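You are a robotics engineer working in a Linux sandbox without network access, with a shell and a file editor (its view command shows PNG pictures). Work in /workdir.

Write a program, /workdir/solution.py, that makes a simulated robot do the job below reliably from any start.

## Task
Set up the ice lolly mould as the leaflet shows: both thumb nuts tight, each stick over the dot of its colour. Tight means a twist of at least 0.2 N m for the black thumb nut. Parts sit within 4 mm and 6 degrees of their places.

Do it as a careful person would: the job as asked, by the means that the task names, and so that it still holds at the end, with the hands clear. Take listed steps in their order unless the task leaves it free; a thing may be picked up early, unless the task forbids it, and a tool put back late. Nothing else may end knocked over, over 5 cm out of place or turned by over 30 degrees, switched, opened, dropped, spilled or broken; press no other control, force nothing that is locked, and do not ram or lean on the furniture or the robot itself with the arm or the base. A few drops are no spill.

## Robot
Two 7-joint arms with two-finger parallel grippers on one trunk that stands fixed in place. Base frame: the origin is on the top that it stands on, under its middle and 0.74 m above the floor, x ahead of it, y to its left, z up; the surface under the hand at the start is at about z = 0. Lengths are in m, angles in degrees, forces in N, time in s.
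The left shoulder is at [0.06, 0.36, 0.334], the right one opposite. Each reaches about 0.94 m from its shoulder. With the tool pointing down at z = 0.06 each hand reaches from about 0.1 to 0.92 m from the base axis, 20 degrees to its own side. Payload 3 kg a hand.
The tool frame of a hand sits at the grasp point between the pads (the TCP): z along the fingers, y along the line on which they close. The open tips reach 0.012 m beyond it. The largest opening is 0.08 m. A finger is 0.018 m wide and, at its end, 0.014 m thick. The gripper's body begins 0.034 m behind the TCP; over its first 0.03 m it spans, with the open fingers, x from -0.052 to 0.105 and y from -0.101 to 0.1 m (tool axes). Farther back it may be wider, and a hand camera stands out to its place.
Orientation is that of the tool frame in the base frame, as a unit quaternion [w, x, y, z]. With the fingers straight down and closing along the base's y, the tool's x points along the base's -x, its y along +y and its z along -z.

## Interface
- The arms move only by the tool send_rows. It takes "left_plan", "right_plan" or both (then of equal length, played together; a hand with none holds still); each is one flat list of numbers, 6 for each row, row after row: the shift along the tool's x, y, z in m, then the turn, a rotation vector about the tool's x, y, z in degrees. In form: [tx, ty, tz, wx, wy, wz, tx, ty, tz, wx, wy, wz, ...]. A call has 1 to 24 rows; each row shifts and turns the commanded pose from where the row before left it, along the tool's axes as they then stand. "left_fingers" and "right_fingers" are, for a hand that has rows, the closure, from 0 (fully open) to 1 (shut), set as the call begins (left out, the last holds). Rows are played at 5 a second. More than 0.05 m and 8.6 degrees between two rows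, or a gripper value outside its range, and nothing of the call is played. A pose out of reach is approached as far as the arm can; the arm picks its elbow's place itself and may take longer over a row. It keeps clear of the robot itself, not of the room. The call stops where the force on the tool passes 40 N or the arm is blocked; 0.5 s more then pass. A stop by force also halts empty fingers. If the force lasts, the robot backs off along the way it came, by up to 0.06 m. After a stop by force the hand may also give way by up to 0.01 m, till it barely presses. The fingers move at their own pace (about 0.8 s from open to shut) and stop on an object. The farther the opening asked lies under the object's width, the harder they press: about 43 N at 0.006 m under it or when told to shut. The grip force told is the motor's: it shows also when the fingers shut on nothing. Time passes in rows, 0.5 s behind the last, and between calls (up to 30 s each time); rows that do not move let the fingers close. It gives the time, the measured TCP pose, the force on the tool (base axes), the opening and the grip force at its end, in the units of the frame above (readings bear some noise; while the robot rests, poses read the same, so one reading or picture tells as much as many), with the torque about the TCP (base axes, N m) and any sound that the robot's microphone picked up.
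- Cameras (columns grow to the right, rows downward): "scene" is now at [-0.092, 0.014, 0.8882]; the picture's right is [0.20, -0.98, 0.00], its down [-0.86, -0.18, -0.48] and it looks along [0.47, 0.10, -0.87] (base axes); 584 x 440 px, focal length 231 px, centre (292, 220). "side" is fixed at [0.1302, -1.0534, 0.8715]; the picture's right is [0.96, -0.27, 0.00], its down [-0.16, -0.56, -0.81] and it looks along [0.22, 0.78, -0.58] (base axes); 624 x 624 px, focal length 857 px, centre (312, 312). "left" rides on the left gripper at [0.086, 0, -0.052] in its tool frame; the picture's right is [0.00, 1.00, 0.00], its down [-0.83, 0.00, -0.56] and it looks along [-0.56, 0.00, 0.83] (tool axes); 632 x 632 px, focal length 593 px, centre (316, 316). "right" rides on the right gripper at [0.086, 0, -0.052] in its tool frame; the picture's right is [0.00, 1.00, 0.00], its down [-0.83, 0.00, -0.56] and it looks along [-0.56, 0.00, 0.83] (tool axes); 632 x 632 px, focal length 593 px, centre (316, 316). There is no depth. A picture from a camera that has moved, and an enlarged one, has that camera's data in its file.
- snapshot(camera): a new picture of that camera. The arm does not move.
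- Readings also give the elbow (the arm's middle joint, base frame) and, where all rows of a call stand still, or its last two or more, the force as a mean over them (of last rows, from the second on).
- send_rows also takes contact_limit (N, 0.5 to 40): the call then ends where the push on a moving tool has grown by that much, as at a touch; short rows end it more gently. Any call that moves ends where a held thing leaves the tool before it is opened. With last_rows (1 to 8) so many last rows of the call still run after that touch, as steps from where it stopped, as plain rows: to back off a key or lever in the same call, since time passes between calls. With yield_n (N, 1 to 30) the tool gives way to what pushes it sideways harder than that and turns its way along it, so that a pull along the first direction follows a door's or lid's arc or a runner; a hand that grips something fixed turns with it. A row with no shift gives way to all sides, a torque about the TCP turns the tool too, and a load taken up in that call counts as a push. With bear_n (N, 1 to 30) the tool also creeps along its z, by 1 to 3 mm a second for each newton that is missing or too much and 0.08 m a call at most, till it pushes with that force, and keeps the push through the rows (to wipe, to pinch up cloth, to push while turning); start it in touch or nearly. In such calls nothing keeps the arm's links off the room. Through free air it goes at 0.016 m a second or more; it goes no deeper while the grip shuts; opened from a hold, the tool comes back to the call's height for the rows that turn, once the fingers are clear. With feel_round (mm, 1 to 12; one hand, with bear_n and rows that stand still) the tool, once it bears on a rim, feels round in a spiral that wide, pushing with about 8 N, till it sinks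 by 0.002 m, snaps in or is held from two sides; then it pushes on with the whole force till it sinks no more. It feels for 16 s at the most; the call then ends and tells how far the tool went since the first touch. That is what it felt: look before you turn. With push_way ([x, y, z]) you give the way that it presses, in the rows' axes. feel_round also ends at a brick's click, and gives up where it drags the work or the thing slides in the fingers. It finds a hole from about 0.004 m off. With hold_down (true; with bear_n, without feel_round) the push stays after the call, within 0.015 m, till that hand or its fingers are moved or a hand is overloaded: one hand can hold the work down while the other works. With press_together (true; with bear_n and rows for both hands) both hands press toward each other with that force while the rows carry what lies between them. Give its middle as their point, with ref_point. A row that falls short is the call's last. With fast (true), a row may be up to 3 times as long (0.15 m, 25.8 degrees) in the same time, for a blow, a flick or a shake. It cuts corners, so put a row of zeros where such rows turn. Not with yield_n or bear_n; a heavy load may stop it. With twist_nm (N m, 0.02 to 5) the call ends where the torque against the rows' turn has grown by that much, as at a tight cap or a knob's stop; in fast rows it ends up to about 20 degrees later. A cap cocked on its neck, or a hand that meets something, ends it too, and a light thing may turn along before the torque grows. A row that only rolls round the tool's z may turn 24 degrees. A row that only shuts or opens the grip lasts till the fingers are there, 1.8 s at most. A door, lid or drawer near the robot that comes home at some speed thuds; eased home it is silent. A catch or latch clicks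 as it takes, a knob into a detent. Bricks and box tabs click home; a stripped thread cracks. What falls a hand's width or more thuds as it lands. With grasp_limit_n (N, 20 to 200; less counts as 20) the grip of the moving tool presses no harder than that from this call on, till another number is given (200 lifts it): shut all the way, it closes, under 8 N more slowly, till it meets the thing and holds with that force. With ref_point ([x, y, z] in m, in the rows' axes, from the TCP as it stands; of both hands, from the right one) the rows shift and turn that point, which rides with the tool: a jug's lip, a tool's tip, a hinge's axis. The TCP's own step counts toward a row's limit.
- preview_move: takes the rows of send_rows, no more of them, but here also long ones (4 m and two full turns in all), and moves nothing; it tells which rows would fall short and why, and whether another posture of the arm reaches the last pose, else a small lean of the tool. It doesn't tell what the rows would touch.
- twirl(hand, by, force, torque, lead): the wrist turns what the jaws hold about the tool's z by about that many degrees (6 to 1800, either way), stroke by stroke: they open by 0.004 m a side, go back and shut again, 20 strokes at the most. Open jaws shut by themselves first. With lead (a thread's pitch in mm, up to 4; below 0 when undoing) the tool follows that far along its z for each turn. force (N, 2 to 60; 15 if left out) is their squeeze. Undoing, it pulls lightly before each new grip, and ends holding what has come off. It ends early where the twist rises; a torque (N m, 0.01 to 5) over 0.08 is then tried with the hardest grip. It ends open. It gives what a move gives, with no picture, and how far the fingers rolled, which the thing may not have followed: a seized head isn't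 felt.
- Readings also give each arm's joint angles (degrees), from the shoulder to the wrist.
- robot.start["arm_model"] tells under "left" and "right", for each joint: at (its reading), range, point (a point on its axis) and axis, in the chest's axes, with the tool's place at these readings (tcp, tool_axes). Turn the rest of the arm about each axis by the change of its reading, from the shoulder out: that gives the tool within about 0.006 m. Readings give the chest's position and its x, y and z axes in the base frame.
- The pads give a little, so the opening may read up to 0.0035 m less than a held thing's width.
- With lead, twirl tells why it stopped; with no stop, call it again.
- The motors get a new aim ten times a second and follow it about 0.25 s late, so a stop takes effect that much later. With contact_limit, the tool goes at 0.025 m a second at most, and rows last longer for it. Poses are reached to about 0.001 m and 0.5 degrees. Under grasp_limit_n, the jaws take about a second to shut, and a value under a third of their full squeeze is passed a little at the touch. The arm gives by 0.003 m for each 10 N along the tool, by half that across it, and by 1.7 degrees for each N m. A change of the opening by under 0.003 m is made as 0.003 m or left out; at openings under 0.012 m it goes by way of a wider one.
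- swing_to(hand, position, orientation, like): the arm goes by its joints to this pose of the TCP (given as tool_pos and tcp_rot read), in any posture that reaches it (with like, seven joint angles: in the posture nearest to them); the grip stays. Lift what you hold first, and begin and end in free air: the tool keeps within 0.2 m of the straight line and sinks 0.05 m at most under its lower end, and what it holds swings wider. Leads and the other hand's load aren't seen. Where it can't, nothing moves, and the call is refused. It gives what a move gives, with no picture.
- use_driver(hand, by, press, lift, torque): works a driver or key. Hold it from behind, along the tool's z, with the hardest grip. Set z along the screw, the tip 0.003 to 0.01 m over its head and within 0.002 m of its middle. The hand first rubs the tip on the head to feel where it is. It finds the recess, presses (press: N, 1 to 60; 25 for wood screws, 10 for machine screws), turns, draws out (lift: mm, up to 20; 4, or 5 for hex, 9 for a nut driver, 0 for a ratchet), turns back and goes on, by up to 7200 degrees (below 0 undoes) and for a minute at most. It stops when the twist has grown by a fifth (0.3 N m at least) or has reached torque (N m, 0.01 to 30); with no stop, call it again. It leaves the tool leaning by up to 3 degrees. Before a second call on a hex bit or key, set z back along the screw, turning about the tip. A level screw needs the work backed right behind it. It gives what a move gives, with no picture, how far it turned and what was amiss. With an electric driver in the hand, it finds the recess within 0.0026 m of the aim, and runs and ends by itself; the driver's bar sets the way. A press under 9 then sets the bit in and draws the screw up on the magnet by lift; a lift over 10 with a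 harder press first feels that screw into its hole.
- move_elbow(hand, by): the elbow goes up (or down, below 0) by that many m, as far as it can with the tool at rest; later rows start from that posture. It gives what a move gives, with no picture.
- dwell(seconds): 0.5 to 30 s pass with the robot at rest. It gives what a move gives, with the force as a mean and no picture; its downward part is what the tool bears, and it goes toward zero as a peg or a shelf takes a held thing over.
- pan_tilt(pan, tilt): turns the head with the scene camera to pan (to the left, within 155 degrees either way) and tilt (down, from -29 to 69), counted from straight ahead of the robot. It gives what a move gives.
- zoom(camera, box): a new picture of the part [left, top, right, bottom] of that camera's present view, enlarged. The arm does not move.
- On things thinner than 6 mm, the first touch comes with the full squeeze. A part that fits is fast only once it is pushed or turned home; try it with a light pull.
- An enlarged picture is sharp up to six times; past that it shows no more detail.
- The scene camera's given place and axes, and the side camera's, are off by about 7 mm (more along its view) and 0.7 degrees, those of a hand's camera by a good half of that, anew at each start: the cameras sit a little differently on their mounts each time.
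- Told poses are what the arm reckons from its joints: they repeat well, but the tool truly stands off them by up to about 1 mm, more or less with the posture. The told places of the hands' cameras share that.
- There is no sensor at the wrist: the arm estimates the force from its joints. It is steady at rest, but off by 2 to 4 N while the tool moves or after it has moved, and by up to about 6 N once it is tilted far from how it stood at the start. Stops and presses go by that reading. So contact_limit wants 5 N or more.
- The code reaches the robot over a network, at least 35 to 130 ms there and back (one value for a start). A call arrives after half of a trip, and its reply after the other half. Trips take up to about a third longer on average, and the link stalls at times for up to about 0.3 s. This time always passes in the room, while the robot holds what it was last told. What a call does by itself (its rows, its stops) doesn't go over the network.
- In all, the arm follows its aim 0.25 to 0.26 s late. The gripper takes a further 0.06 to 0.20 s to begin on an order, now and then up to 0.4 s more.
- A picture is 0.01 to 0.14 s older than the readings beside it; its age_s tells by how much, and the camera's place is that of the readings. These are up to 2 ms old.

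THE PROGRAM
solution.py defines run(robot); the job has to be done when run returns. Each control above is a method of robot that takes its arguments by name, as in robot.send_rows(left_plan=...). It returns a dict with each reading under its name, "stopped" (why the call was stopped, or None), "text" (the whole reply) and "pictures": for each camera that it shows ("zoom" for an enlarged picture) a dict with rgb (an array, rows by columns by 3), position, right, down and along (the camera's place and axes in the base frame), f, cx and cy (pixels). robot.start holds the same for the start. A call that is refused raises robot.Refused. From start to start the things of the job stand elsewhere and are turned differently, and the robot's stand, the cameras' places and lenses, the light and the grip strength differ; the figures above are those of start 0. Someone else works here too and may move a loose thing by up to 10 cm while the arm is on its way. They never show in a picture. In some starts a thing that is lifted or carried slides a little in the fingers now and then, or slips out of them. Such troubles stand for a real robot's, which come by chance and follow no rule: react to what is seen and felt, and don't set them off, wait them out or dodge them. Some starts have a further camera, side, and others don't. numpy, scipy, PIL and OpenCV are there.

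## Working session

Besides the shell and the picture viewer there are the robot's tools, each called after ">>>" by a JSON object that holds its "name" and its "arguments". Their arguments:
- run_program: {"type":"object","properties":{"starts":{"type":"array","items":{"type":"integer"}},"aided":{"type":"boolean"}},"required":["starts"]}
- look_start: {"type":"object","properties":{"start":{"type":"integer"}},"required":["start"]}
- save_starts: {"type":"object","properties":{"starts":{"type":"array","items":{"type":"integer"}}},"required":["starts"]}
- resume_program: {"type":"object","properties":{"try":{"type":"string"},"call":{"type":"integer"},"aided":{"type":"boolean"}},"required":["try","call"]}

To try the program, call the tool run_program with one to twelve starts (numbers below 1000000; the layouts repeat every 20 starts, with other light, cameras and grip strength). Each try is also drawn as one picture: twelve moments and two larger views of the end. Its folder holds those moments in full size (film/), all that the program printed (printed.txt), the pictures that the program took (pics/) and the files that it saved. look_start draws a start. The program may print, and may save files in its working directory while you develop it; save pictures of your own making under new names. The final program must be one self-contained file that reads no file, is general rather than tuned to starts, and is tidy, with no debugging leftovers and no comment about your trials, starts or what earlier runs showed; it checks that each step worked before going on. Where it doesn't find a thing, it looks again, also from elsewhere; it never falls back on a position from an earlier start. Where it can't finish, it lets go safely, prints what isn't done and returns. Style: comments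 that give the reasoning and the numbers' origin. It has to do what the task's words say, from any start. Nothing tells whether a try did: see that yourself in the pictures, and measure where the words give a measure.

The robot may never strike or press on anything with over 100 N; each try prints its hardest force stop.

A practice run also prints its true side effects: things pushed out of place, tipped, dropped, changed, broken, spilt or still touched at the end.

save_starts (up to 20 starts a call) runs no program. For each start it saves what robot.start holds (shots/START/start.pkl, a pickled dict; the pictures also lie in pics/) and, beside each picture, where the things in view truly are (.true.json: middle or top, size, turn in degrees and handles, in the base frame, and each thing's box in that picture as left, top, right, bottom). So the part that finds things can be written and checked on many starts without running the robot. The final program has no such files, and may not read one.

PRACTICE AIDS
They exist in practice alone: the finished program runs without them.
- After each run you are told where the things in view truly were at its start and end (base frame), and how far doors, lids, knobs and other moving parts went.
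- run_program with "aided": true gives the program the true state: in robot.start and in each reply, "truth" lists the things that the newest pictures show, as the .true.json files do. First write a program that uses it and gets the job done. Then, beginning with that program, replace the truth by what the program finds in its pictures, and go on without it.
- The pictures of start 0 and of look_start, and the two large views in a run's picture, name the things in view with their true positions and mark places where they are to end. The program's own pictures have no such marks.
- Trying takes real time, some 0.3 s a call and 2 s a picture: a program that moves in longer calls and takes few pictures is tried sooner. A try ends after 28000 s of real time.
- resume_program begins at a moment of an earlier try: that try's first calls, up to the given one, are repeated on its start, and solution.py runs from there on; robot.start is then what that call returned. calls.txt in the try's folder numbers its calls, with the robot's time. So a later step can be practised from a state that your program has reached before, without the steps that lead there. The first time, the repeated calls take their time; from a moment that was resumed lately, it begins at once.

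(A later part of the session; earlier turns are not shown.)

```bash
cd /workdir && cat src/p4_plan.py; sed -n 75,105p src/p7_job.py
```

```text
# ---------------------------------------------------------------- planning moves

CORNERS = grid((0, 1), (0, 1), (0, 1))
# An idle arm waits out to its own side and high, where it hides nothing.  The bulge of
# its shoulder leaves the other arm room ahead of it, or in the second posture beside it.
PARKED = np.array([30.0, -15, -95, 116, -15, 75, 0]), np.array([-65.0, -10, 0, 120, 0, 72, 0])


def outside(boxes, points):
    """Each point's distance from the nearest of the boxes."""
    p, boxes = np.ascontiguousarray(points.T), boxes[..., None]
    beyond = np.maximum(np.maximum(boxes[:, 0] - p, p - boxes[:, 1]), 0)
    return np.sqrt((beyond ** 2).sum(1).min(0))


def box_room(boxes, where, clutter):
    """The least distance of boxes from the clutter, up to 0.03 m, and their corners."""
    corners = apply(where, np.where(CORNERS[:, None], boxes[:, 0], boxes[:, 1]).reshape(-1, 3))
    low, high = corners.min(0) - 0.03, corners.max(0) + 0.03
    close = clutter[slice(*np.searchsorted(clutter[:, 1], (low[1], high[1])))]
    close = close[(close[:, 2] > low[2]) & (close[:, 0] > low[0]) & (close[:, 0] < high[0])]
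    return outside(boxes, (close - where[:3, 3]) @ where[:3, :3]).min(initial=0.03), corners


def load_room(shape, where, clutter):
    return box_room(shape.box[None], where, clutter)[0]


def ball_room(boxes, where, *groups):
    """The least distance of boxes from some groups of balls."""
    spots = np.vstack(groups)
    return (outside(boxes, apply(inv(where), spots[:, :3])) - spots[:, 3]).min()


class Bench:
    """What stands where, and how the arms get about without touching it."""

    def __init__(self, robot):
        self.robot = robot
        readings = dict(robot.start)
        self.arms = [Arm(robot, readings, side) for side in ("left", "right")]
        self.things = []
        self.wall = 0.6         # how far ahead the arms may go; cautious until it is measured
        self.park(PARKED[0])

    def park(self, posture):
        """Choose how an idle arm waits.  The controller wants about 0.01 m between its own links."""
        self.rest = posture
        self.still = {arm: np.vstack([MAST, self.other(arm).body(posture)]) + (0, 0, 0, 0.01) for arm in self.arms}
        return True

    def other(self, arm):
        return self.arms[arm is self.arms[0]]

    def all(self, *shapes):
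        return [thing for thing in self.things if thing.shape in shapes]

    def held(self):
        return [arm.held for arm in self.arms if arm.held]

    def clutter(self, but=()):
        """Points on everything that the hand must not touch, in the order of their y."""
        but = [*but, *self.held()]
        points = np.vstack([np.zeros((0, 3))] + [apply(thing.pose, thing.shape.skin)
                                                 for thing in self.things if thing not in but])
        return np.asfortranarray(points[np.argsort(points[:, 1])])

    def floor(self, points):
        """The height of the table, or of the board on it, under each point."""
        height = np.zeros(np.shape(points)[:-1])
        for board in self.all(TRAY, HOLDER):
            over = np.abs(apply(inv(board.pose), points)) < board.shape.box[1]
            height = np.where(over[..., 0] & over[..., 1], BOARD_Z, height)
        return height

    def hand_room(self, tool, gap, clutter):
        """The hand's least distance from things, table and wall, counted up to 0.03 m."""
        room, corners = box_room(hand_boxes(gap), tool, clutter)
        return min(room, (corners[:, 2] - self.floor(corners)).min(), self.wall - corners[:, 0].max())

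    def own_room(self, arm, tool, gap):
        """The hand's least distance from the rest of the robot."""
        return ball_room(hand_boxes(gap), tool, self.still[arm], arm.column + (0, 0, 0, 0.01))

    def link_room(self, arm, joints, clutter):
        """The least distance of the arm's links from all of these."""
        links = arm.forward(joints)[1]
        low, high = links[:, :3].min(0) - 0.11, links[:, :3].max(0) + 0.11
        close = clutter[(clutter[:, 2] > low[2]) & (clutter[:, 0] < high[0])]
        spots = np.vstack([self.still[arm], np.c_[close, np.zeros(len(close))]])
        gaps = cdist(links[:, :3], spots[:, :3]) - links[:, 3:] - spots[:, 3]
        return min(gaps.min(), (links[:, 2] - links[:, 3]).min(),
                   self.wall - (links[:, 0] + links[:, 3]).max())

    def reach(self, arm, poses, gap, clutter):
        """The cost of going straight through these poses, and the posture to begin in."""
        if (any(self.hand_room(tool, gap, clutter) < 0.0004 for tool in poses[::-1])
                or any(near(tool, barred, 0.01, 5) for barred in arm.barred for tool in poses)):
            return np.inf, None
        own = min(self.own_room(arm, tool, gap) for tool in poses)
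        if own < 0 or not np.isfinite(arm.strain(arm.postures(poses[-1]))).any():
            return np.inf, None
        q = arm.postures(poses[0])
        cost = arm.strain(q)
        chain, cost = [q[cost < 10]], cost[cost < 10]
        for tool in poses[1:]:      # the arm takes the nearest posture; a jump means there is none
            q = arm.postures(tool)
            if not len(q) or not np.isfinite(cost).any():
                return np.inf, None
            q = q[cdist(chain[-1], q).argmin(1)]
            jump = np.abs(q - chain[-1]).max(1)
            cost = np.maximum(cost, arm.strain(q) + ((jump - 25).clip(0) / 10) ** 2)
            chain.append(q)
        best = np.inf, None
        cost = cost + (max(0, 0.04 - own) / 0.02) ** 2
        for i in np.argsort(cost)[::2]:
            if cost[i] > min(best[0] - 0.1, 10):
                break
            links = min(self.link_room(arm, q[i], clutter) for q in (chain[0], chain[-1]))
            total = cost[i] + (max(0, 0.04 - links) / 0.02) ** 2
            if links > 0.005 and total < best[0]:
                best = total, chain[0][i]
        return best

    def room_at(self, arm, joints, clutter):
        """The least distance of arm, hand and load from anything, in one posture."""
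        tool = arm.forward(joints)[0]
        rooms = [self.hand_room(tool, arm.gap, clutter), self.own_room(arm, tool, arm.gap),
                 self.link_room(arm, joints, clutter)]
        if arm.held:        # the robot keeps clear of itself, but knows nothing of its load
            shape, where = arm.held.shape, tool @ inv(arm.grasp)
            rooms += [load_room(shape, where, clutter),
                      ball_room(shape.box[None], where, self.still[arm], arm.upper(joints))]
        return min(rooms)

    def route(self, arm, goal, refused):
        """Postures to swing through, so that the way to the goal is clear."""
        clutter, start = self.clutter(), arm.joints

        def clear(a, b, margin):
            if any(np.abs(np.r_[a, b] - swing).max() < 12 for swing in refused):
                return False
            count = max(12, int(np.abs(b - a)[:6].max() / 4))
            return all(self.room_at(arm, a + k / count * (b - a), clutter) >= margin
                       for k in sorted(range(1, count), key=lambda k: k % 4))

        # Leaning the shoulder back lifts the hand and bending the elbow draws it in.
        # The arm's turn, its stretch and the hand's roll may each be done early or late.
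        vias = []
        for (lift, bend), (turned, stretched), rolled, twist in itertools.product(
                ((0, 0), (15, 0), (20, 20), (15, -15), (30, 0), (0, -25), (40, 25), (30, -20)),
                ((0.5, 0.5), (0.5, 0.2), (0.5, 0.8), (0.25, 0.25), (0.75, 0.75), (0, 0), (1, 1)),
                (0.5, 1, 0), (1, 0)):
            via = start + np.array([turned, stretched] * 3 + [rolled]) * (goal - start)
            via = via * (1, 1, twist, 1, twist, 1, 1) + (0, -lift, 0, bend, 0, lift - bend, 0)
            if np.isfinite(arm.strain(via)):
                vias.append(via)
        most = min(0.028, *(self.room_at(arm, q, clutter) for q in (start, goal)))
        for margin in (most - 0.003, min(most - 0.003, 0.008)):
            if clear(start, goal, margin):
                return [goal]
            firsts, lasts = [], []
            for via in vias:
                first, last = clear(start, via, margin), clear(via, goal, margin)
                if first and last:
                    return [via, goal]
                firsts, lasts = firsts + [via] * first, lasts + [via] * last
            for first, last in itertools.product(firsts[::4], lasts[::4]):
                if clear(first, last, margin):
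                    return [first, last, goal]
        return None

    def stand_off(self, arm, joints):
        """A posture like this one, 0.045 m or more from the mast and the other arm.
        Closer than that, swing_to may find no way, while straight moves still do."""
        tool, clutter = arm.forward(joints)[0], self.clutter()
        best, most = joints, self.own_room(arm, tool, arm.gap)
        for yaw in range(0, 360, 30) if most < 0.045 else ():
            aside = pose(*turn(2, yaw) @ (0.06, 0, 0.02)) @ tool
            q = min(arm.postures(aside), key=lambda q: norm(q - joints), default=joints)
            room = self.own_room(arm, aside, arm.gap)
            if (room > most and np.abs(q - joints).max() < 25 and arm.strain(q) < 10
                    and self.room_at(arm, q, clutter) > 0.008):
                best, most = q, room
        return best

    def travel(self, arm, joints):
        """Swing to a posture, after the other arm has made room."""
        idle = self.other(arm)
        if np.abs(idle.joints - self.rest)[:4].max() > 15 and joints is not self.rest:
            self.travel(idle, self.rest)
        here, refused = arm.joints, []
        start, goal = self.stand_off(arm, here), self.stand_off(arm, joints)
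        if start is not here:
            arm.line(arm.forward(start)[0])
        while len(refused) < 5 and (route := self.route(arm, goal, refused)):
            try:
                for posture in route:
                    arm.swing(posture)
                if goal is not joints:
                    arm.line(arm.forward(joints)[0])
                return
            except Refusal:
                refused.append(np.r_[arm.joints, posture])
        arm.barred.append(arm.forward(joints)[0])
        raise Refusal(f"the {arm.side} arm has no clear way")

    def look_from(self, arm, tools):
        """A picture from the best of some tool poses, each given with a cost; or None."""
        clutter = self.clutter()
        options = [(extra, *self.reach(arm, [tool], OPEN, clutter)) for extra, tool in tools]
        for _, cost, joints in sorted(options, key=lambda entry: entry[0] + entry[1])[:2]:
            if np.isfinite(cost) and self.room_at(arm, joints, clutter) > 0.005:
                with contextlib.suppress(Refusal):
                    self.travel(arm, joints)
                    return arm.look()
        return None

    def draw_back(self, arm):
        """Straight up and away from the wall, which a swing's arc could meet."""
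        x, y, z = arm.aim[:3, 3]
        arm.line(pose(min(0, self.wall - 0.22 - x), 0, max(0, 0.36 - z)) @ arm.aim, speed=0.2)


def facing(point, yaw, pitch, distance):
    """The tool pose whose camera looks at a point from that far."""
    R = (pose(yaw=yaw) @ DOWN @ pose(pitch=pitch))[:3, :3]
    return rigid(R, point - R @ apply(MOUNT, (0, 0, distance)))


    def put_aside(self, thing, pickup=None, seat=None):
        """Take a part to a spare place.  False if there is no way to."""
        _, up, down = self.detour(thing, pickup or self.pickups(thing), seat)
        if up:
            log('DETOUR', thing.shape.name, up.arm.side, round(up.cost, 1), round(down.cost, 1), up.grip.lean, bool(seat), fmt(up.grip.at), fmt(thing.pose), fmt(down.where))  #DEV
            self.pick_up(thing, up)
            self.set_down(down)
        return bool(up)

    def obstacles(self, thing, others):
        """The fewest of the others that must go for a hand to get at a part; none if that won't do."""
        def helps(gone):
            return self.in_reach(thing, thing.pose, self.clutter(but=[thing, *gone]))

        if not helps(others):
            return []
        for other in others[::-1]:
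            rest = [one for one in others if one is not other]
            others = rest if helps(rest) else others
        return others

    def make_room(self, things, seats=()):
        """Where no hand gets at parts or their seats, move them, or else what is in the way."""
        places = [thing.centre for thing in things] + [seat.pose[:3, 3] for seat in seats]
        # The hand reaches 0.15 m from its fingers, and clears what is under 0.03 m high.
        gaps = {other: cdist(places, points).min() for other in self.loose() if other not in things
                and (points := apply(other.pose, other.shape.skin))[:, 2].max() > 0.03}
        others = sorted((other for other in gaps if gaps[other] < 0.15), key=gaps.get)
        fallen = [other for other in others if tilt(other.pose) > 10]
        astray = [thing for thing in self.loose() if thing in things
                  and (tilt(thing.pose) > 10 or thing.shape not in STICKS.values())]
```

```bash
cd /workdir && cat src/p5_find.py
```

```text
# ---------------------------------------------------------------- finding things

# How far a fit may move a thing from its guess: x, y, z, then the turns about them.
ON_ITS_FOOT = (0.01, 0.01, 0.001, 0.1, 0.1, 8)
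UNCALIBRATED = (0.015, 0.015, 0.01, 0.5, 0.5, 8)
ANYHOW = (0.01, 0.01, 0.01, 10, 10, 10)
YAWS = {CUP: range(0, 180, 10), CUP_SIDE: range(0, 360, 6), BAR: range(0, 180, 2), NUT: range(0, 360, 30)}
SURE = 0.7      # the share of its edges that must be seen to believe in a thing
TOLERANCE = 0.004       # the task's


def best_fit(shape, views, rest, slack, blockers=()):
    """The one pose of a big thing that any of the views shows best, or None."""
    found = []
    for view in views:
        for guess in scan(view, shape, rest, range(0, 180, 2), 1, blockers):
            where, score = fit(shape, guess, [view], slack, 5, blockers)
            shown = view.shows(view.project(apply(where, shape.skin))).mean()
            if score > SURE and shown > 0.6:
                found.append((score * shown, where))
    return max(found, key=FIRST)[1] if found else None


def find_back_edge(views):
    """How far ahead the table ends, where its beige gives way to the wall's grey; or None."""
    xs, ys = np.arange(0.62, 0.85, 0.004), np.arange(-0.9, 0.9, 0.01)
    merit = np.zeros(len(xs))
    for view in views:
        points = grid(xs, ys, [0]).reshape(len(xs), -1, 3)
        before, beyond = (view.project(points + (step, 0, 0)) for step in (-0.012, 0.012))
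        seen = view.shows(before) & view.shows(beyond) & ~view.covered(points, view.fingers, 8)
        step = (pick(view.key("blue"), beyond) - pick(view.key("blue"), before))[..., 0]
        merit += (np.tanh(step / STEP["blue"]) * seen).sum(1)
    return xs[np.convolve(merit, np.ones(5), "same").argmax()] if merit.max() > 15 else None     # 0.15 m of it


def find_leaflet(scene, views):
    """The leaflet: roughly as the one big patch of print, then by its white border."""
    def on_sheet(up, across):
        return np.stack([0.193 * up, across, 0.265 * up.clip(0)], 1)

    # Print has edges both ways, a table's edge only one.
    busy = np.minimum(*(cv2.blur(np.tanh(np.abs(slope) / 4), (5, 5))
                        for slope in np.gradient(scene.key("dark"))))
    up, across = grid(np.linspace(-0.15, 1.15, 14), np.linspace(-0.25, 0.25, 26)).T
    weight = np.where((np.abs(up - 0.5) < 0.5) & (np.abs(across) < 0.205), 1, -1)
    places = grid(np.arange(0.35, 0.7, 0.01), np.arange(-0.6, 0.6, 0.01), [0])
    merit = pick(busy, scene.project(places[:, None] + on_sheet(up, across)))[..., 0] @ weight

    # Pairs of points 0.008 m to either side of the lower half of its border.
    border, ways = along(np.array([(0, 0.21), (0, -0.21), (0.33, -0.21), (0.33, 0.21)]), 0.015)
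    pairs = [(border + step * ways[:, ::-1] * (-1, 1))[border[:, 0] < 0.16] for step in (0.008, -0.008)]
    pairs = np.array([on_sheet(side[:, 0] / 0.33, side[:, 1]) for side in pairs])
    shifts = np.arange(-0.07, 0.071, 0.007)
    poses = [pose(*places[merit.argmax()] + (x, y, 0), yaw)
             for x, y, yaw in grid(shifts, shifts, range(-12, 13, 3))]
    points = np.array([apply(where, pairs) for where in poses])
    merit = np.zeros(len(poses))
    for view in views:
        uv = view.project(points)
        seen = (view.shows(uv) & ~view.covered(points, view.fingers, 3)).all(1)
        paper, table = (pick(view.key("blue"), uv[:, k])[..., 0] for k in (0, 1))
        merit += (np.tanh((paper - table) / STEP["blue"]) * seen).sum(1)
    return poses[merit.argmax()]


def brightness(view, where, points):
    """Grey values at points of a thing, in rising order (one NaN if none is seen)."""
    grey = np.sort(view.colours(apply(where, points)).mean(1))
    return grey if len(grey) else np.array([np.nan])


def looks_right(shape, where, view):
    """Whether the colours at a fitted pose are those of the part, not just the edges."""
    if view.aspect(shape, where) is CUP_SIDE:       # a mirror has no colour of its own
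        return True
    if shape is CUP:        # the inside mirrors itself and is black, but for some streaks
        inside = brightness(view, where, grid(np.linspace(-0.008, 0.008, 5),
                                              np.linspace(-0.018, 0.018, 9), [0]))
        around = brightness(view, where, along(ring(0.02, 0.031, 0.015, 0), 0.005)[0])
        return len(inside) > 25 and np.percentile(inside, 30) < 0.4 * np.percentile(around, 70)
    if shape is NUT:
        disc = ring(0.009, 0.009, 0.009, -0.005)
        face = brightness(view, where, disc)
        around = brightness(view, pose(*apply(where, shape.middle)), ring(0.026, 0.026, 0.026, 0))
        return (len(face) > 6 and np.percentile(face, 75) < 0.65 * np.percentile(around, 80)
                and view.share(apply(where, disc), "blue") < 0.5)       # as the holder's pockets are
    if shape is BAR:        # a much purer blue than the cup holder's
        rgb = view.colours(apply(where, grid(np.linspace(-0.13, 0.13, 27), (-0.01, 0.01), [-0.004])))
        return len(rgb) > 8 and np.median((rgb[:, 2] - rgb[:, 0]) / (rgb[:, 2] + 1)) > 0.4
    return view.share(apply(where, grid([0], [0], np.linspace(-0.085, -0.005, 16))), shape.key) > 0.35


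def is_at(shape, where, place, rise=0.0):
    """Whether a part is in its place, either way round, or no more than rise over it.
    Seats have a millimetre of play, so it is the height of each corner that tells."""
    if where is None:
        return False
    points = shape.solids[0] * (shape is not NUT)
    off = min((apply(where, points) - apply(place @ pose(yaw=yaw), points) for yaw in (0, 180)), key=norm)
    return (norm(off[:, :2], axis=1).max() < TOLERANCE * (1 if shape is NUT else 2)
            and np.abs(off[:, 2]).max() < TOLERANCE + rise)


def find_seated(shape, place, views, rise=0.0):
    """The pose of a part that the views show in its place or up to rise over it; or None."""
    slack = (0.001, 0.001, 0.005, 1, 2, 1) if shape is BAR else (0.001, 0.001, 0.003, 2, 2, 2)
    floor = place[2, 3] - HANDLE - 0.003 if shape in STICKS.values() else 0     # the bar hides a blade
    found, most = None, 0.45
    for z in np.arange(0, rise + 0.001, 0.008):
        for key in (None, "any") if shape is NUT else (None,):      # it may stand against the black mast
            where, score = fit(shape, raised(place, z), views, slack, 6 if key else 20, floor=floor, key=key)
            if (score > most + 0.1 and (not key or looks_right(shape, where, views[0]))
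                    and (shape is NUT or where[2, 3] > place[2, 3] - TOLERANCE)):
                found, most = where, score
    log('sits', shape.name, found is not None and fmt(inv(place) @ found), round(most, 2))  #DEV
    return found


class Seat:
    """A part's place in a base: it goes in by deep, and may be off by play as it enters."""

    def __init__(self, base, index, local, deep, play):
        self.base, self.index, self.local, self.deep, self.play = base, index, local, deep, play

    @property
    def pose(self):
        return self.base.pose @ self.local

    def goals(self, shape):
        """All parts fit either way round, and a nut any way."""
        return [self.pose @ pose(yaw=yaw) for yaw in range(0, 360, 30 if shape is NUT else 180)]


class Scout(Bench):
    """Finds the things on the bench."""

    def __init__(self, robot):
        super().__init__(robot)
        self.frame = self.dots = self.ends = None
        self.lost = []          # parts that are not where they were last seen
        self.searched = {}      # for each shape, the close looks that found nothing sure
        self.lookouts = itertools.cycle([(0.35, 0), (0.32, 0.04), (0.28, -0.05)])

    def blockers(self, but=()):
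        """The solids that may hide something or be taken for it."""
        but = [*but, *self.held()]
        return [solid for thing in self.things if thing not in but
                and thing.shape not in (TRAY, HOLDER) for solid in thing.solids()]

    def overhead(self):
        """Pictures straight down on the whole bench, each time from other places."""
        # From 0.62 m a picture spans 0.66 m, so every spot is in two of them.
        x, shift = next(self.lookouts)
        views = [self.look_from(arm, [(0, facing((x, y * arm.out + shift, 0), 0, LEAN, 0.62))])
                 for arm in self.arms for y in (0.62, 0.37, 0.12)]
        return [view for view in views if view]

    def view_of(self, arm, point, yaw, distance, pitches=(0, 15, -15)):
        """A picture of a point from about this side, or None if the arm can't get there."""
        return self.look_from(arm, [(abs(off) / 50 + abs(pitch - pitches[0]) / 15,
                                     facing(point, yaw + off, pitch, distance))
                                    for off in (0, -25, 25) for pitch in pitches])

    def calibrate(self, arm, overhead, skew):
        """Find how this hand's camera sits, from pictures of the frame all around.

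        An error of the mount turns with the hand while the frame stays put, which
        tells the two apart.  Returns the pictures.
        """
        frame = self.frame
        middle = apply(frame.pose, (0, 0, DECK_Z))
        sides = sorted((heading(frame.pose) + skew + k * 90 + 45 * arm.out + 180) % 360 - 180 - 45 * arm.out
                       for k in range(4))
        views = [self.view_of(arm, middle, yaw, 0.29) for yaw in sides]    # all of it in view
        views = [view for view in views if view]
        rough = [(np.c_[np.eye(2), -view.tool[:2, :2]], guess[:2, 3]) for view in views
                 for guess in scan(view, FRAME, pose(), [heading(frame.pose)], 1, around=(*middle[:2], 0.05))]
        score = 0
        if len(rough) > 1:
            x = np.linalg.lstsq(*map(np.concatenate, zip(*rough)), rcond=None)[0]
            frame.pose[:2, 3], arm.mount = x[:2], pose(*x[2:]) @ arm.mount
            for _ in range(2):
                start = arm.mount

                def place(x):
                    arm.mount = start @ nudge(x[3:])
                    return frame.pose @ pose(x[0], x[1], 0, x[2])

                # The mounts are off by some 4 mm and 0.4 degrees, more along the view.
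                frame.pose, score = settle(FRAME, views + overhead, place,
                                           (0.01, 0.01, 2, 0.004, 0.004, 0.008, 0.5, 0.5, 0.5), 20)
        log('calibrated', arm.side, (1000 * (inv(MOUNT) @ arm.mount)[:3, 3]).round(1), round(score, 2))  #DEV
        if score < 0.8:
            arm.mount = MOUNT
            raise Trouble(f"the {arm.side} camera could not be calibrated on the frame")
        return views

    def read_dots(self, views):
        """The dots' colours in the order of PLACES; they are on one long side only."""
        votes = {side: np.zeros((len(PLACES), len(COLOURS))) for side in (-1, 1)}
        for view, side in itertools.product(views, votes):
            if side * apply(inv(self.frame.pose), view.camera[:3, 3])[1] < DOT_Y + 0.025:
                continue
            for i, x in enumerate(PLACES):
                dot, paper = (view.colours(apply(self.frame.pose, grid(x + np.array(steps), [side * DOT_Y], [DOT_Z])))
                              for steps in ((-0.003, 0, 0.003), (-0.017, -0.013, 0.013, 0.017)))
                if len(dot) and len(paper):     # the white around a dot takes the colour cast out
                    rgb = np.median(dot, 0) / (np.median(paper, 0) + 1)
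                    votes[side][i] += [np.clip(KEYS[colour](*rgb) - 0.08, 0, 0.5) for colour in COLOURS]
        # Through the open side other things show, but no colour at all six places.
        votes = max(votes.values(), key=lambda v: v.max(1).min())
        self.dots = [COLOURS[k] for k in votes.argmax(1)]
        log('dots', self.dots, np.sort(votes)[:, -2:].T.round(2).tolist())  #DEV
        if not votes.max(1).all() or any(self.dots.count(c) != COUNTS[STICKS[c]] for c in COLOURS):
            raise Trouble("the dots on the frame could not be read")

    def table_ends(self, views):
        """How far the table goes to the right and left, by its colour."""
        ends = []
        for arm in self.arms[::-1]:
            own = [view for view in views if view.arm is arm]
            xs = np.arange(0.08, 0.68, 0.01)
            rgb = np.vstack([view.colours(grid(xs, np.arange(-0.4, 0.4, 0.01), [0])) for view in own])
            warmth = (rgb[:, 0] - rgb[:, 2]) / (rgb.sum(1) + 1)
            table = np.median(rgb[warmth > np.median(warmth)], 0)   # all else is grey or blue
            for y in np.arange(0.4, BENCH[1][1], 0.01) * arm.out:   # the arms' feet are on it
                rgb = np.vstack([view.colours(grid(xs, [y], [0])) for view in own])
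                alike = (norm(unit(rgb) - unit(table), axis=1) < 0.04) & (rgb.sum(1) > 0.5 * table.sum())
                if alike.sum() <= 0.1 * len(rgb):
                    break
            ends.append(y)
        return ends

    def loose(self, *shapes):
        return [thing for thing in self.all(*shapes or COUNTS) if thing.seat is None and thing not in self.held()]

    def seated(self, *shapes):
        return [thing for thing in self.all(*shapes or COUNTS) if thing.seat is not None]

    def seats(self, shape):
        """The free seats for parts of one shape."""
        taken = [thing.seat for thing in self.all(shape)]
        if shape is CUP:        # its foot is 4 mm narrower than the pocket on each side
            seats = [Seat(self.frame, i, pose(x, 0, RIM_Z), DECK_Z + CUP.depth - RIM_Z, 0.002)
                     for i, x in enumerate(PLACES)]
        elif shape is BAR:      # its holes are 1 mm wider than the studs
            seats = [Seat(self.frame, 0, pose(z=BAR_Z), STUD_Z - RIM_Z, 0.0008)]
        elif shape is NUT:
            seats = [Seat(self.frame, i, pose(x, 0, STUD_Z + NUT.depth - LEAD_IN), LEAD_IN, 0.001)
                     for i, x in enumerate(STUDS)]
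        else:                   # the slots are 1.6 mm bigger than the blade, both ways
            seats = [Seat(bar, i, pose(x, 0, HANDLE), shape.depth - HANDLE, 0.0007)
                     for bar in self.seated(BAR) for i, x in enumerate(PLACES) if self.dots[i] == shape.key]
        return [seat for seat in seats if seat.index not in taken]

    def tray_slots(self):
        """The tray's empty slots, as seats."""
        slots = [Seat(tray, None, slot, 0.016, 0.0007) for tray in self.all(TRAY) for slot in TRAY_SLOTS]
        return [slot for slot in slots if all(cdist(slot.pose[None, :2, 3], apply(thing.pose, thing.shape.skin)[:, :2])
                                              .min() > 0.015 for thing in self.loose())]

    def note_seated(self):
        """Count those parts as seated that are in their places, a nut anywhere along its stud."""
        for thing in self.loose():
            for seat in self.seats(thing.shape):
                if is_at(thing.shape, thing.pose, seat.pose, 0.008 * (thing.shape is NUT)):
< truncated lines 268-295 >
... slot by some degrees
                for slot in TRAY_SLOTS:
                    yield tray.pose @ slot, (0.005, 0.005, 0.0005, 3, 3, 3)
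            return
        # On a board, a cup stands 16 mm deep in a pocket and the bar lies on 10 mm rests.
        extra = {CUP: -0.016, BAR: 0.01, NUT: 0}[shape]
        usual = BOARD_Z + extra + shape.depth
        for guess in scan(view, shape, pose(z=usual), YAWS[shape], 1 if shape is BAR else 7, blockers):
            if not self.floor(guess[:3, 3]):
                eye = view.camera[:3, 3]
                guess[:3, 3] = eye + (guess[:3, 3] - eye) * (shape.depth - eye[2]) / (usual - eye[2])
            yield guess, ON_ITS_FOOT

    def clues(self, shape, views):
        """Points at which a missing part may be, the likeliest first."""
        # A match from above goes first, a doubtful one after the place where the part was lost.
        clues = [(0.75, thing.centre) for thing in self.lost[::-1] if thing.shape is shape]
        clues += [(0.55, apply(self.frame.pose, (x, y, 0))) for x, y in grid((0, -0.1, 0.1), (-0.04, 0.04))]
        for view in views:
            if shape in STICKS.values():        # any patch of its colour
                known = [thing.centre + 1.3 * (solid - thing.centre) for thing in self.all(shape)
                         for solid in thing.solids()] + self.all(LEAFLET)[0].solids()
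                patches = view.mask(known) * (view.key(shape.key) > PURITY[shape.key] / 2 * (view.rgb.max(2) + 20))
                _, _, stats, middles = cv2.connectedComponentsWithStats(patches.astype(np.uint8))
                clues += [(np.tanh(area / 150), view.ground(uv, 0.02))      # lying, it fills 700 pixels
                          for area, uv in zip(stats[1:, cv2.CC_STAT_AREA], middles[1:]) if area > 25]
                continue
            for rest in RESTS[shape]:
                aspect = CUP_SIDE if shape is CUP and tilt(rest) > 25 else shape
                for guess in scan(view, aspect, raised(rest, BOARD_Z / 2), YAWS[aspect], 3, self.blockers()):
                    where, score = fit(shape, guess, [view], ON_ITS_FOOT, 8)
                    if looks_right(shape, where, view):     # the other views must have it at that height, too
                        where, agreed = fit(shape, where, views, (0.005, 0.005, 0.003, 5, 5, 5), 5)
                        clues.append(((score + agreed) / 2 - 0.15 * (tilt(rest) > 170), apply(where, shape.middle)))
        return [point for _, point in sorted(clues, key=FIRST, reverse=True)
                if self.ends[0] < point[1] < self.ends[1] and BENCH[0][0] < point[0] < self.wall + 0.05
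                and norm(point[:2]) > 0.06 and all(norm((point - arm.shoulder)[:2]) > 0.08 for arm in self.arms)]

    def close_views(self, point, distance):
        """Pictures of a point from three sides, or as many as the arms can take."""
        views = {}
        arms = ([arm for arm in self.arms if arm.held]      # a part is not taken off the table
                or sorted(self.arms, key=lambda arm: abs(norm(point - arm.shoulder) - 0.56)))
        ahead = np.degrees(np.arctan2(*(point - arms[0].shoulder)[1::-1]))
        for arm, side in itertools.product(arms, (0, 100, -100, 180, 50, -50)):
            if len(views) < 3 and side not in views:
                view = self.view_of(arm, point, ahead + side, distance, (10, -5, 22))
                if view:
                    views[side] = view
        return list(views.values())

    def settled(self, shape, where):
        """The pose made exact, if the part lies flat.  How a thin part is rolled is hard to see."""
        centre = apply(where, shape.middle)
        for rest, spin in itertools.product(RESTS[shape], (0, 180)):
            rest = rest @ pose(yaw=spin)
            flat = pose(*centre[:2], self.floor(centre), heading(where @ inv(rest))) @ rest
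            if norm(apply(flat, shape.corners) - apply(where, shape.corners), axis=1).max() < 0.004:
                return flat
        return where

    def screened(self, views, point, but=None):
        """The views, with the things near a point as what may hide a part there."""
        things = [thing for thing in self.things if thing is not but and thing not in self.held()
                  and outside(thing.shape.box[None], apply(inv(thing.pose), [point]))[0] < 0.12]
        return [view.behind(things) for view in views]

    def weigh(self, shape, guess, views):
        """Fit a part in any attitude; returns how likely the result is, and its pose."""
        where, score = fit(shape, fit(shape, guess, views, ANYHOW, 8)[0], views, ANYHOW, 4)
        if (not any(looks_right(shape, where, view) for view in views)
                or any(norm(apply(where, shape.middle) - thing.centre) < 0.012 for thing in self.all(shape))):
            return 0, where
        # It must rest on something.  That alone tells an upturned nut from an upright one.
        lowest = apply(where, shape.corners)[:, 2].min()
        score -= min(0.1, 20 * np.abs(lowest - np.array([0, BOARD_Z, DECK_Z, RIM_Z, BAR_Z])).min())
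        # Mirror images on a cup pass for its outline at other rolls, but it seldom stays on a corner.
        if shape is CUP:
            score -= 0.12 * min(norm(np.abs(where[2, :3]) - np.abs(rest[2, :3])) for rest in RESTS[CUP])
        # The less of it shows, the easier a match comes by chance.
        return score - 0.5 * np.mean([view.hidden(apply(where, shape.skin)) for view in views]) ** 2, where

    def inspect(self, shape, point):
        """Look closely round a point for a part; returns how likely the best match is, and its pose."""
        # What was higher than a seat has fallen since.
        point = np.r_[point[:2], max(point[2], 0.02) if point[2] < 0.125 else 0.03]
        views = self.close_views(point, 0.42 if shape is BAR else 0.3)
        best = 0, None
        for seat in self.seats(shape) if views else ():
            if norm((seat.pose[:3, 3] - point)[:2]) < 0.05:
                with contextlib.suppress(Trouble):
                    self.see_base(seat.base, views)
                where = find_seated(shape, seat.pose, views, seat.deep)
                if is_at(shape, where, seat.pose, seat.deep + 0.004) and any(
                        looks_right(shape, where, view) for view in views):
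                    best = 1, where
        if len(views) > 1 and not best[0]:
            screened, taken = self.screened(views, point), [thing.centre for thing in self.all(shape)]
            for z in sorted((0.02, 0.055, 0.09, 0.125), key=lambda z: abs(z - point[2])):
                for guess in hunt(shape, views, np.r_[point[:2], z], taken) if best[0] < 0.75 else ():
                    best = max(best, self.weigh(shape, guess, screened), key=FIRST)
            for guess in [best[1] @ pose(yaw=roll) for roll in range(20, 180, 20) if best[0] > 0.4]:
                best = max(best, self.weigh(shape, guess, screened), key=FIRST)
        log('INSPECT', shape.name, (1000 * point).round(), len(views), best[0] and fmt(best[1]), round(best[0], 2))  #DEV
        return best

    def note(self, shape, score, where):
        """Add a part to what is known, if at least half of it matched."""
        if score > 0.5:
            self.things.append(Thing(shape, self.settled(shape, where)))
            self.note_seated()

    def find_again(self, thing):
        """Look closely where a part has got to."""
        self.lose(thing)
        self.robot.tag = 'inspect'  #DEV
        self.note(thing.shape, *self.inspect(thing.shape, thing.centre))

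    def search(self, shape, views):
        """Follow up the best clues to missing parts, till four have come to nothing."""
        misses = self.searched.setdefault(shape, [])
        limit = len(misses) + 4
        for point in self.clues(shape, views):
            if len(misses) < limit and all(norm((point - place)[:2]) > 0.04 for _, _, place in misses):
                self.robot.tag = 'inspect'  #DEV
                score, where = self.inspect(shape, point)
                if score < 0.62:        # the frame's many edges alone make up 0.55 of a cup
                    misses.append((score, where, point))
                    continue
                self.note(shape, score, where)
                if len(self.all(shape)) == COUNTS[shape]:
                    return
        if limit > 4:       # after a second round, a doubtful match is better than none
            self.note(shape, *max(misses, key=FIRST)[:2])

    def still_there(self, thing, views):
        """Whether a part shows at its place in one of the views that have it, if any has."""
        views = [view for view in views if len(view.colours(apply(thing.pose, thing.shape.box))) == 2]
        fits = [fit(thing.shape, thing.pose, [view], ON_ITS_FOOT, 4) for view in views]
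        return not views or any(score > 0.5 and near(where, thing.pose, 0.005, 10)
                                and looks_right(thing.shape, where, view)
                                for view, (where, score) in zip(views, fits))

    def take_stock(self, views):
        """Check the loose parts against pictures from above, and search for those that are missing."""
        for thing in self.loose():
            if not self.still_there(thing, views):
                self.lose(thing)
        for shape, count in COUNTS.items():
            if len(self.all(shape)) < count:
                self.search(shape, views)
        self.lost = [thing for thing in self.lost if len(self.all(thing.shape)) < COUNTS[thing.shape]]
        log('STOCK', *[t.shape.name + fmt(t.pose) for t in self.things if t.seat is None])  #DEV

    def find_boards(self, views):
        """Locate the cup holder and the tray, which have the same outline."""
        blockers = self.blockers(but=self.loose())
        where = best_fit(HOLDER, views, pose(z=BOARD_Z), ON_ITS_FOOT, blockers)
        if where is not None:
            self.things.append(Thing(HOLDER, where))
            blockers.append(apply(where, prism(0.14, 0.155, 0, -BOARD_Z, 0)))
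        where = best_fit(TRAY, views, pose(z=BOARD_Z), ON_ITS_FOOT, blockers)
        if where is not None:
            # Its slots are all toward one end: the end where they were, or where the colours are.
            collars = np.array([apply(slot, (0, 0, -0.04)) for slot in TRAY_SLOTS])
            self.things.append(Thing(TRAY, max(where, where @ pose(yaw=180), key=lambda T: (
                [-apart(T, tray.pose)[1] for tray in self.all(TRAY)],
                sum(view.share(apply(T, collars), colour) for view in views for colour in COLOURS)))))

    def move_frame(self, where):
        """Note a new pose of the frame; what is seated in it goes along."""
        shift = where @ inv(self.frame.pose)
        for thing in self.things:
            if thing is self.frame or thing.seat is not None:
                thing.pose = shift @ thing.pose

    def see_base(self, base, views):
        """The pose of the frame, its bar or the tray, as the arm that took the views finds it."""
        if not any(view.shows(view.project(apply(base.pose, base.shape.skin))).mean() > 0.15 for view in views):
            return base.pose
        # The bar hides much of the frame, but has only 1 mm of play on it.
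        by_bar = base is self.frame and [self.see_base(bar, views) for bar in self.seated(BAR)]
        blockers = self.blockers(but=[self.frame, base, *self.all(CUP, LEAFLET)])
        shape = {FRAME: FRAME if self.seats(CUP) else FILLED, BAR: BAR, TRAY: SLOTTED}[base.shape]
        if shape is FRAME:
            blockers += [solid for cup in self.seated(CUP) for solid in cup.solids()[:2]]
        where, score = fit(shape, base.pose, views, (0.003, 0.003, 0.0007, 0.15, 0.15, 1),
                           5 if by_bar else 25, blockers)
        log('base', base.shape.name, fmt(base.pose), fmt(where), round(score, 2))  #DEV
        if by_bar and (score < 0.4 or not near(where, base.pose, 0.002, 1)):
            return base.pose
        if shape is SLOTTED:        # its slots may come into view only as the hand comes down
            base.pose = level(where, BOARD_Z) if score > 0.45 else base.pose
            return where if score > 0.45 else base.pose
        if score < 0.45:
            raise Trouble(f"the {base.shape.name} is not where it was")
        self.move_frame(level(where, 0))        # the frame stands loose, and creeps
        return where

    def review(self):
        """Look the bench over again, since something is not as it was."""
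        views = self.close_views(self.frame.centre, 0.42) if self.held() else self.overhead()
        old, found = self.frame.pose, []
        seated = self.blockers(but=[thing for thing in self.things if thing.seat is None])
        for guess in [old] + [g for view in views for g in scan(view, FRAME, pose(), range(0, 180, 2), 1)]:
            guess = min(guess, guess @ pose(yaw=180), key=lambda T: apart(T, old)[1])
            found.append(fit(FRAME, guess, views, ON_ITS_FOOT, 8,
                             [apply(guess @ inv(old), solid) for solid in seated]))
        where, score = max(found, key=lambda entry: entry[1])
        log('review frame', fmt(old), fmt(where), score)  #DEV
        if score > 0.5:
            self.move_frame(level(where, 0))
        if not self.held():
            boards = self.all(TRAY, HOLDER)
            self.find_boards(views)
            self.things = [thing for thing in self.things if thing not in boards or len(self.all(thing.shape)) < 2]
            self.take_stock(views)

    def survey(self, attempt):
        """Look the bench over, calibrate both hand cameras and read the dots."""
        if not attempt:
            pictures = self.robot.start["pictures"]
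            edge = find_back_edge([View(pictures["scene"])] + [View(pictures[arm.side], arm) for arm in self.arms])
            # Trunking on the wall stands out 0.03 m over the table, at the height of the hands.
            self.wall = edge - 0.05 if edge else self.wall
        for arm in self.arms:
            self.draw_back(arm)
        for arm in self.arms:
            self.travel(arm, self.rest)
        scene = View(self.robot.snapshot(camera="scene")["pictures"]["scene"])
        views = self.overhead()
        self.things = [Thing(LEAFLET, find_leaflet(scene, views))]
        where = best_fit(FRAME, views, pose(), UNCALIBRATED, self.blockers())
        if where is None:
            raise Trouble("the mould's frame was not found")
        self.frame = Thing(FRAME, level(where, 0))
        self.things.append(self.frame)
        self.read_dots([view for arm in self.arms[::-1]
                        for view in self.calibrate(arm, [v for v in views if v.arm is arm], 15 * attempt)])
        self.ends = self.table_ends(views)
        self.find_boards(views)
        self.things += [Thing(shape, where) for shape, count in COUNTS.items()
                        for where in self.spot(shape, views)[:count]]
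        self.take_stock(views)
```

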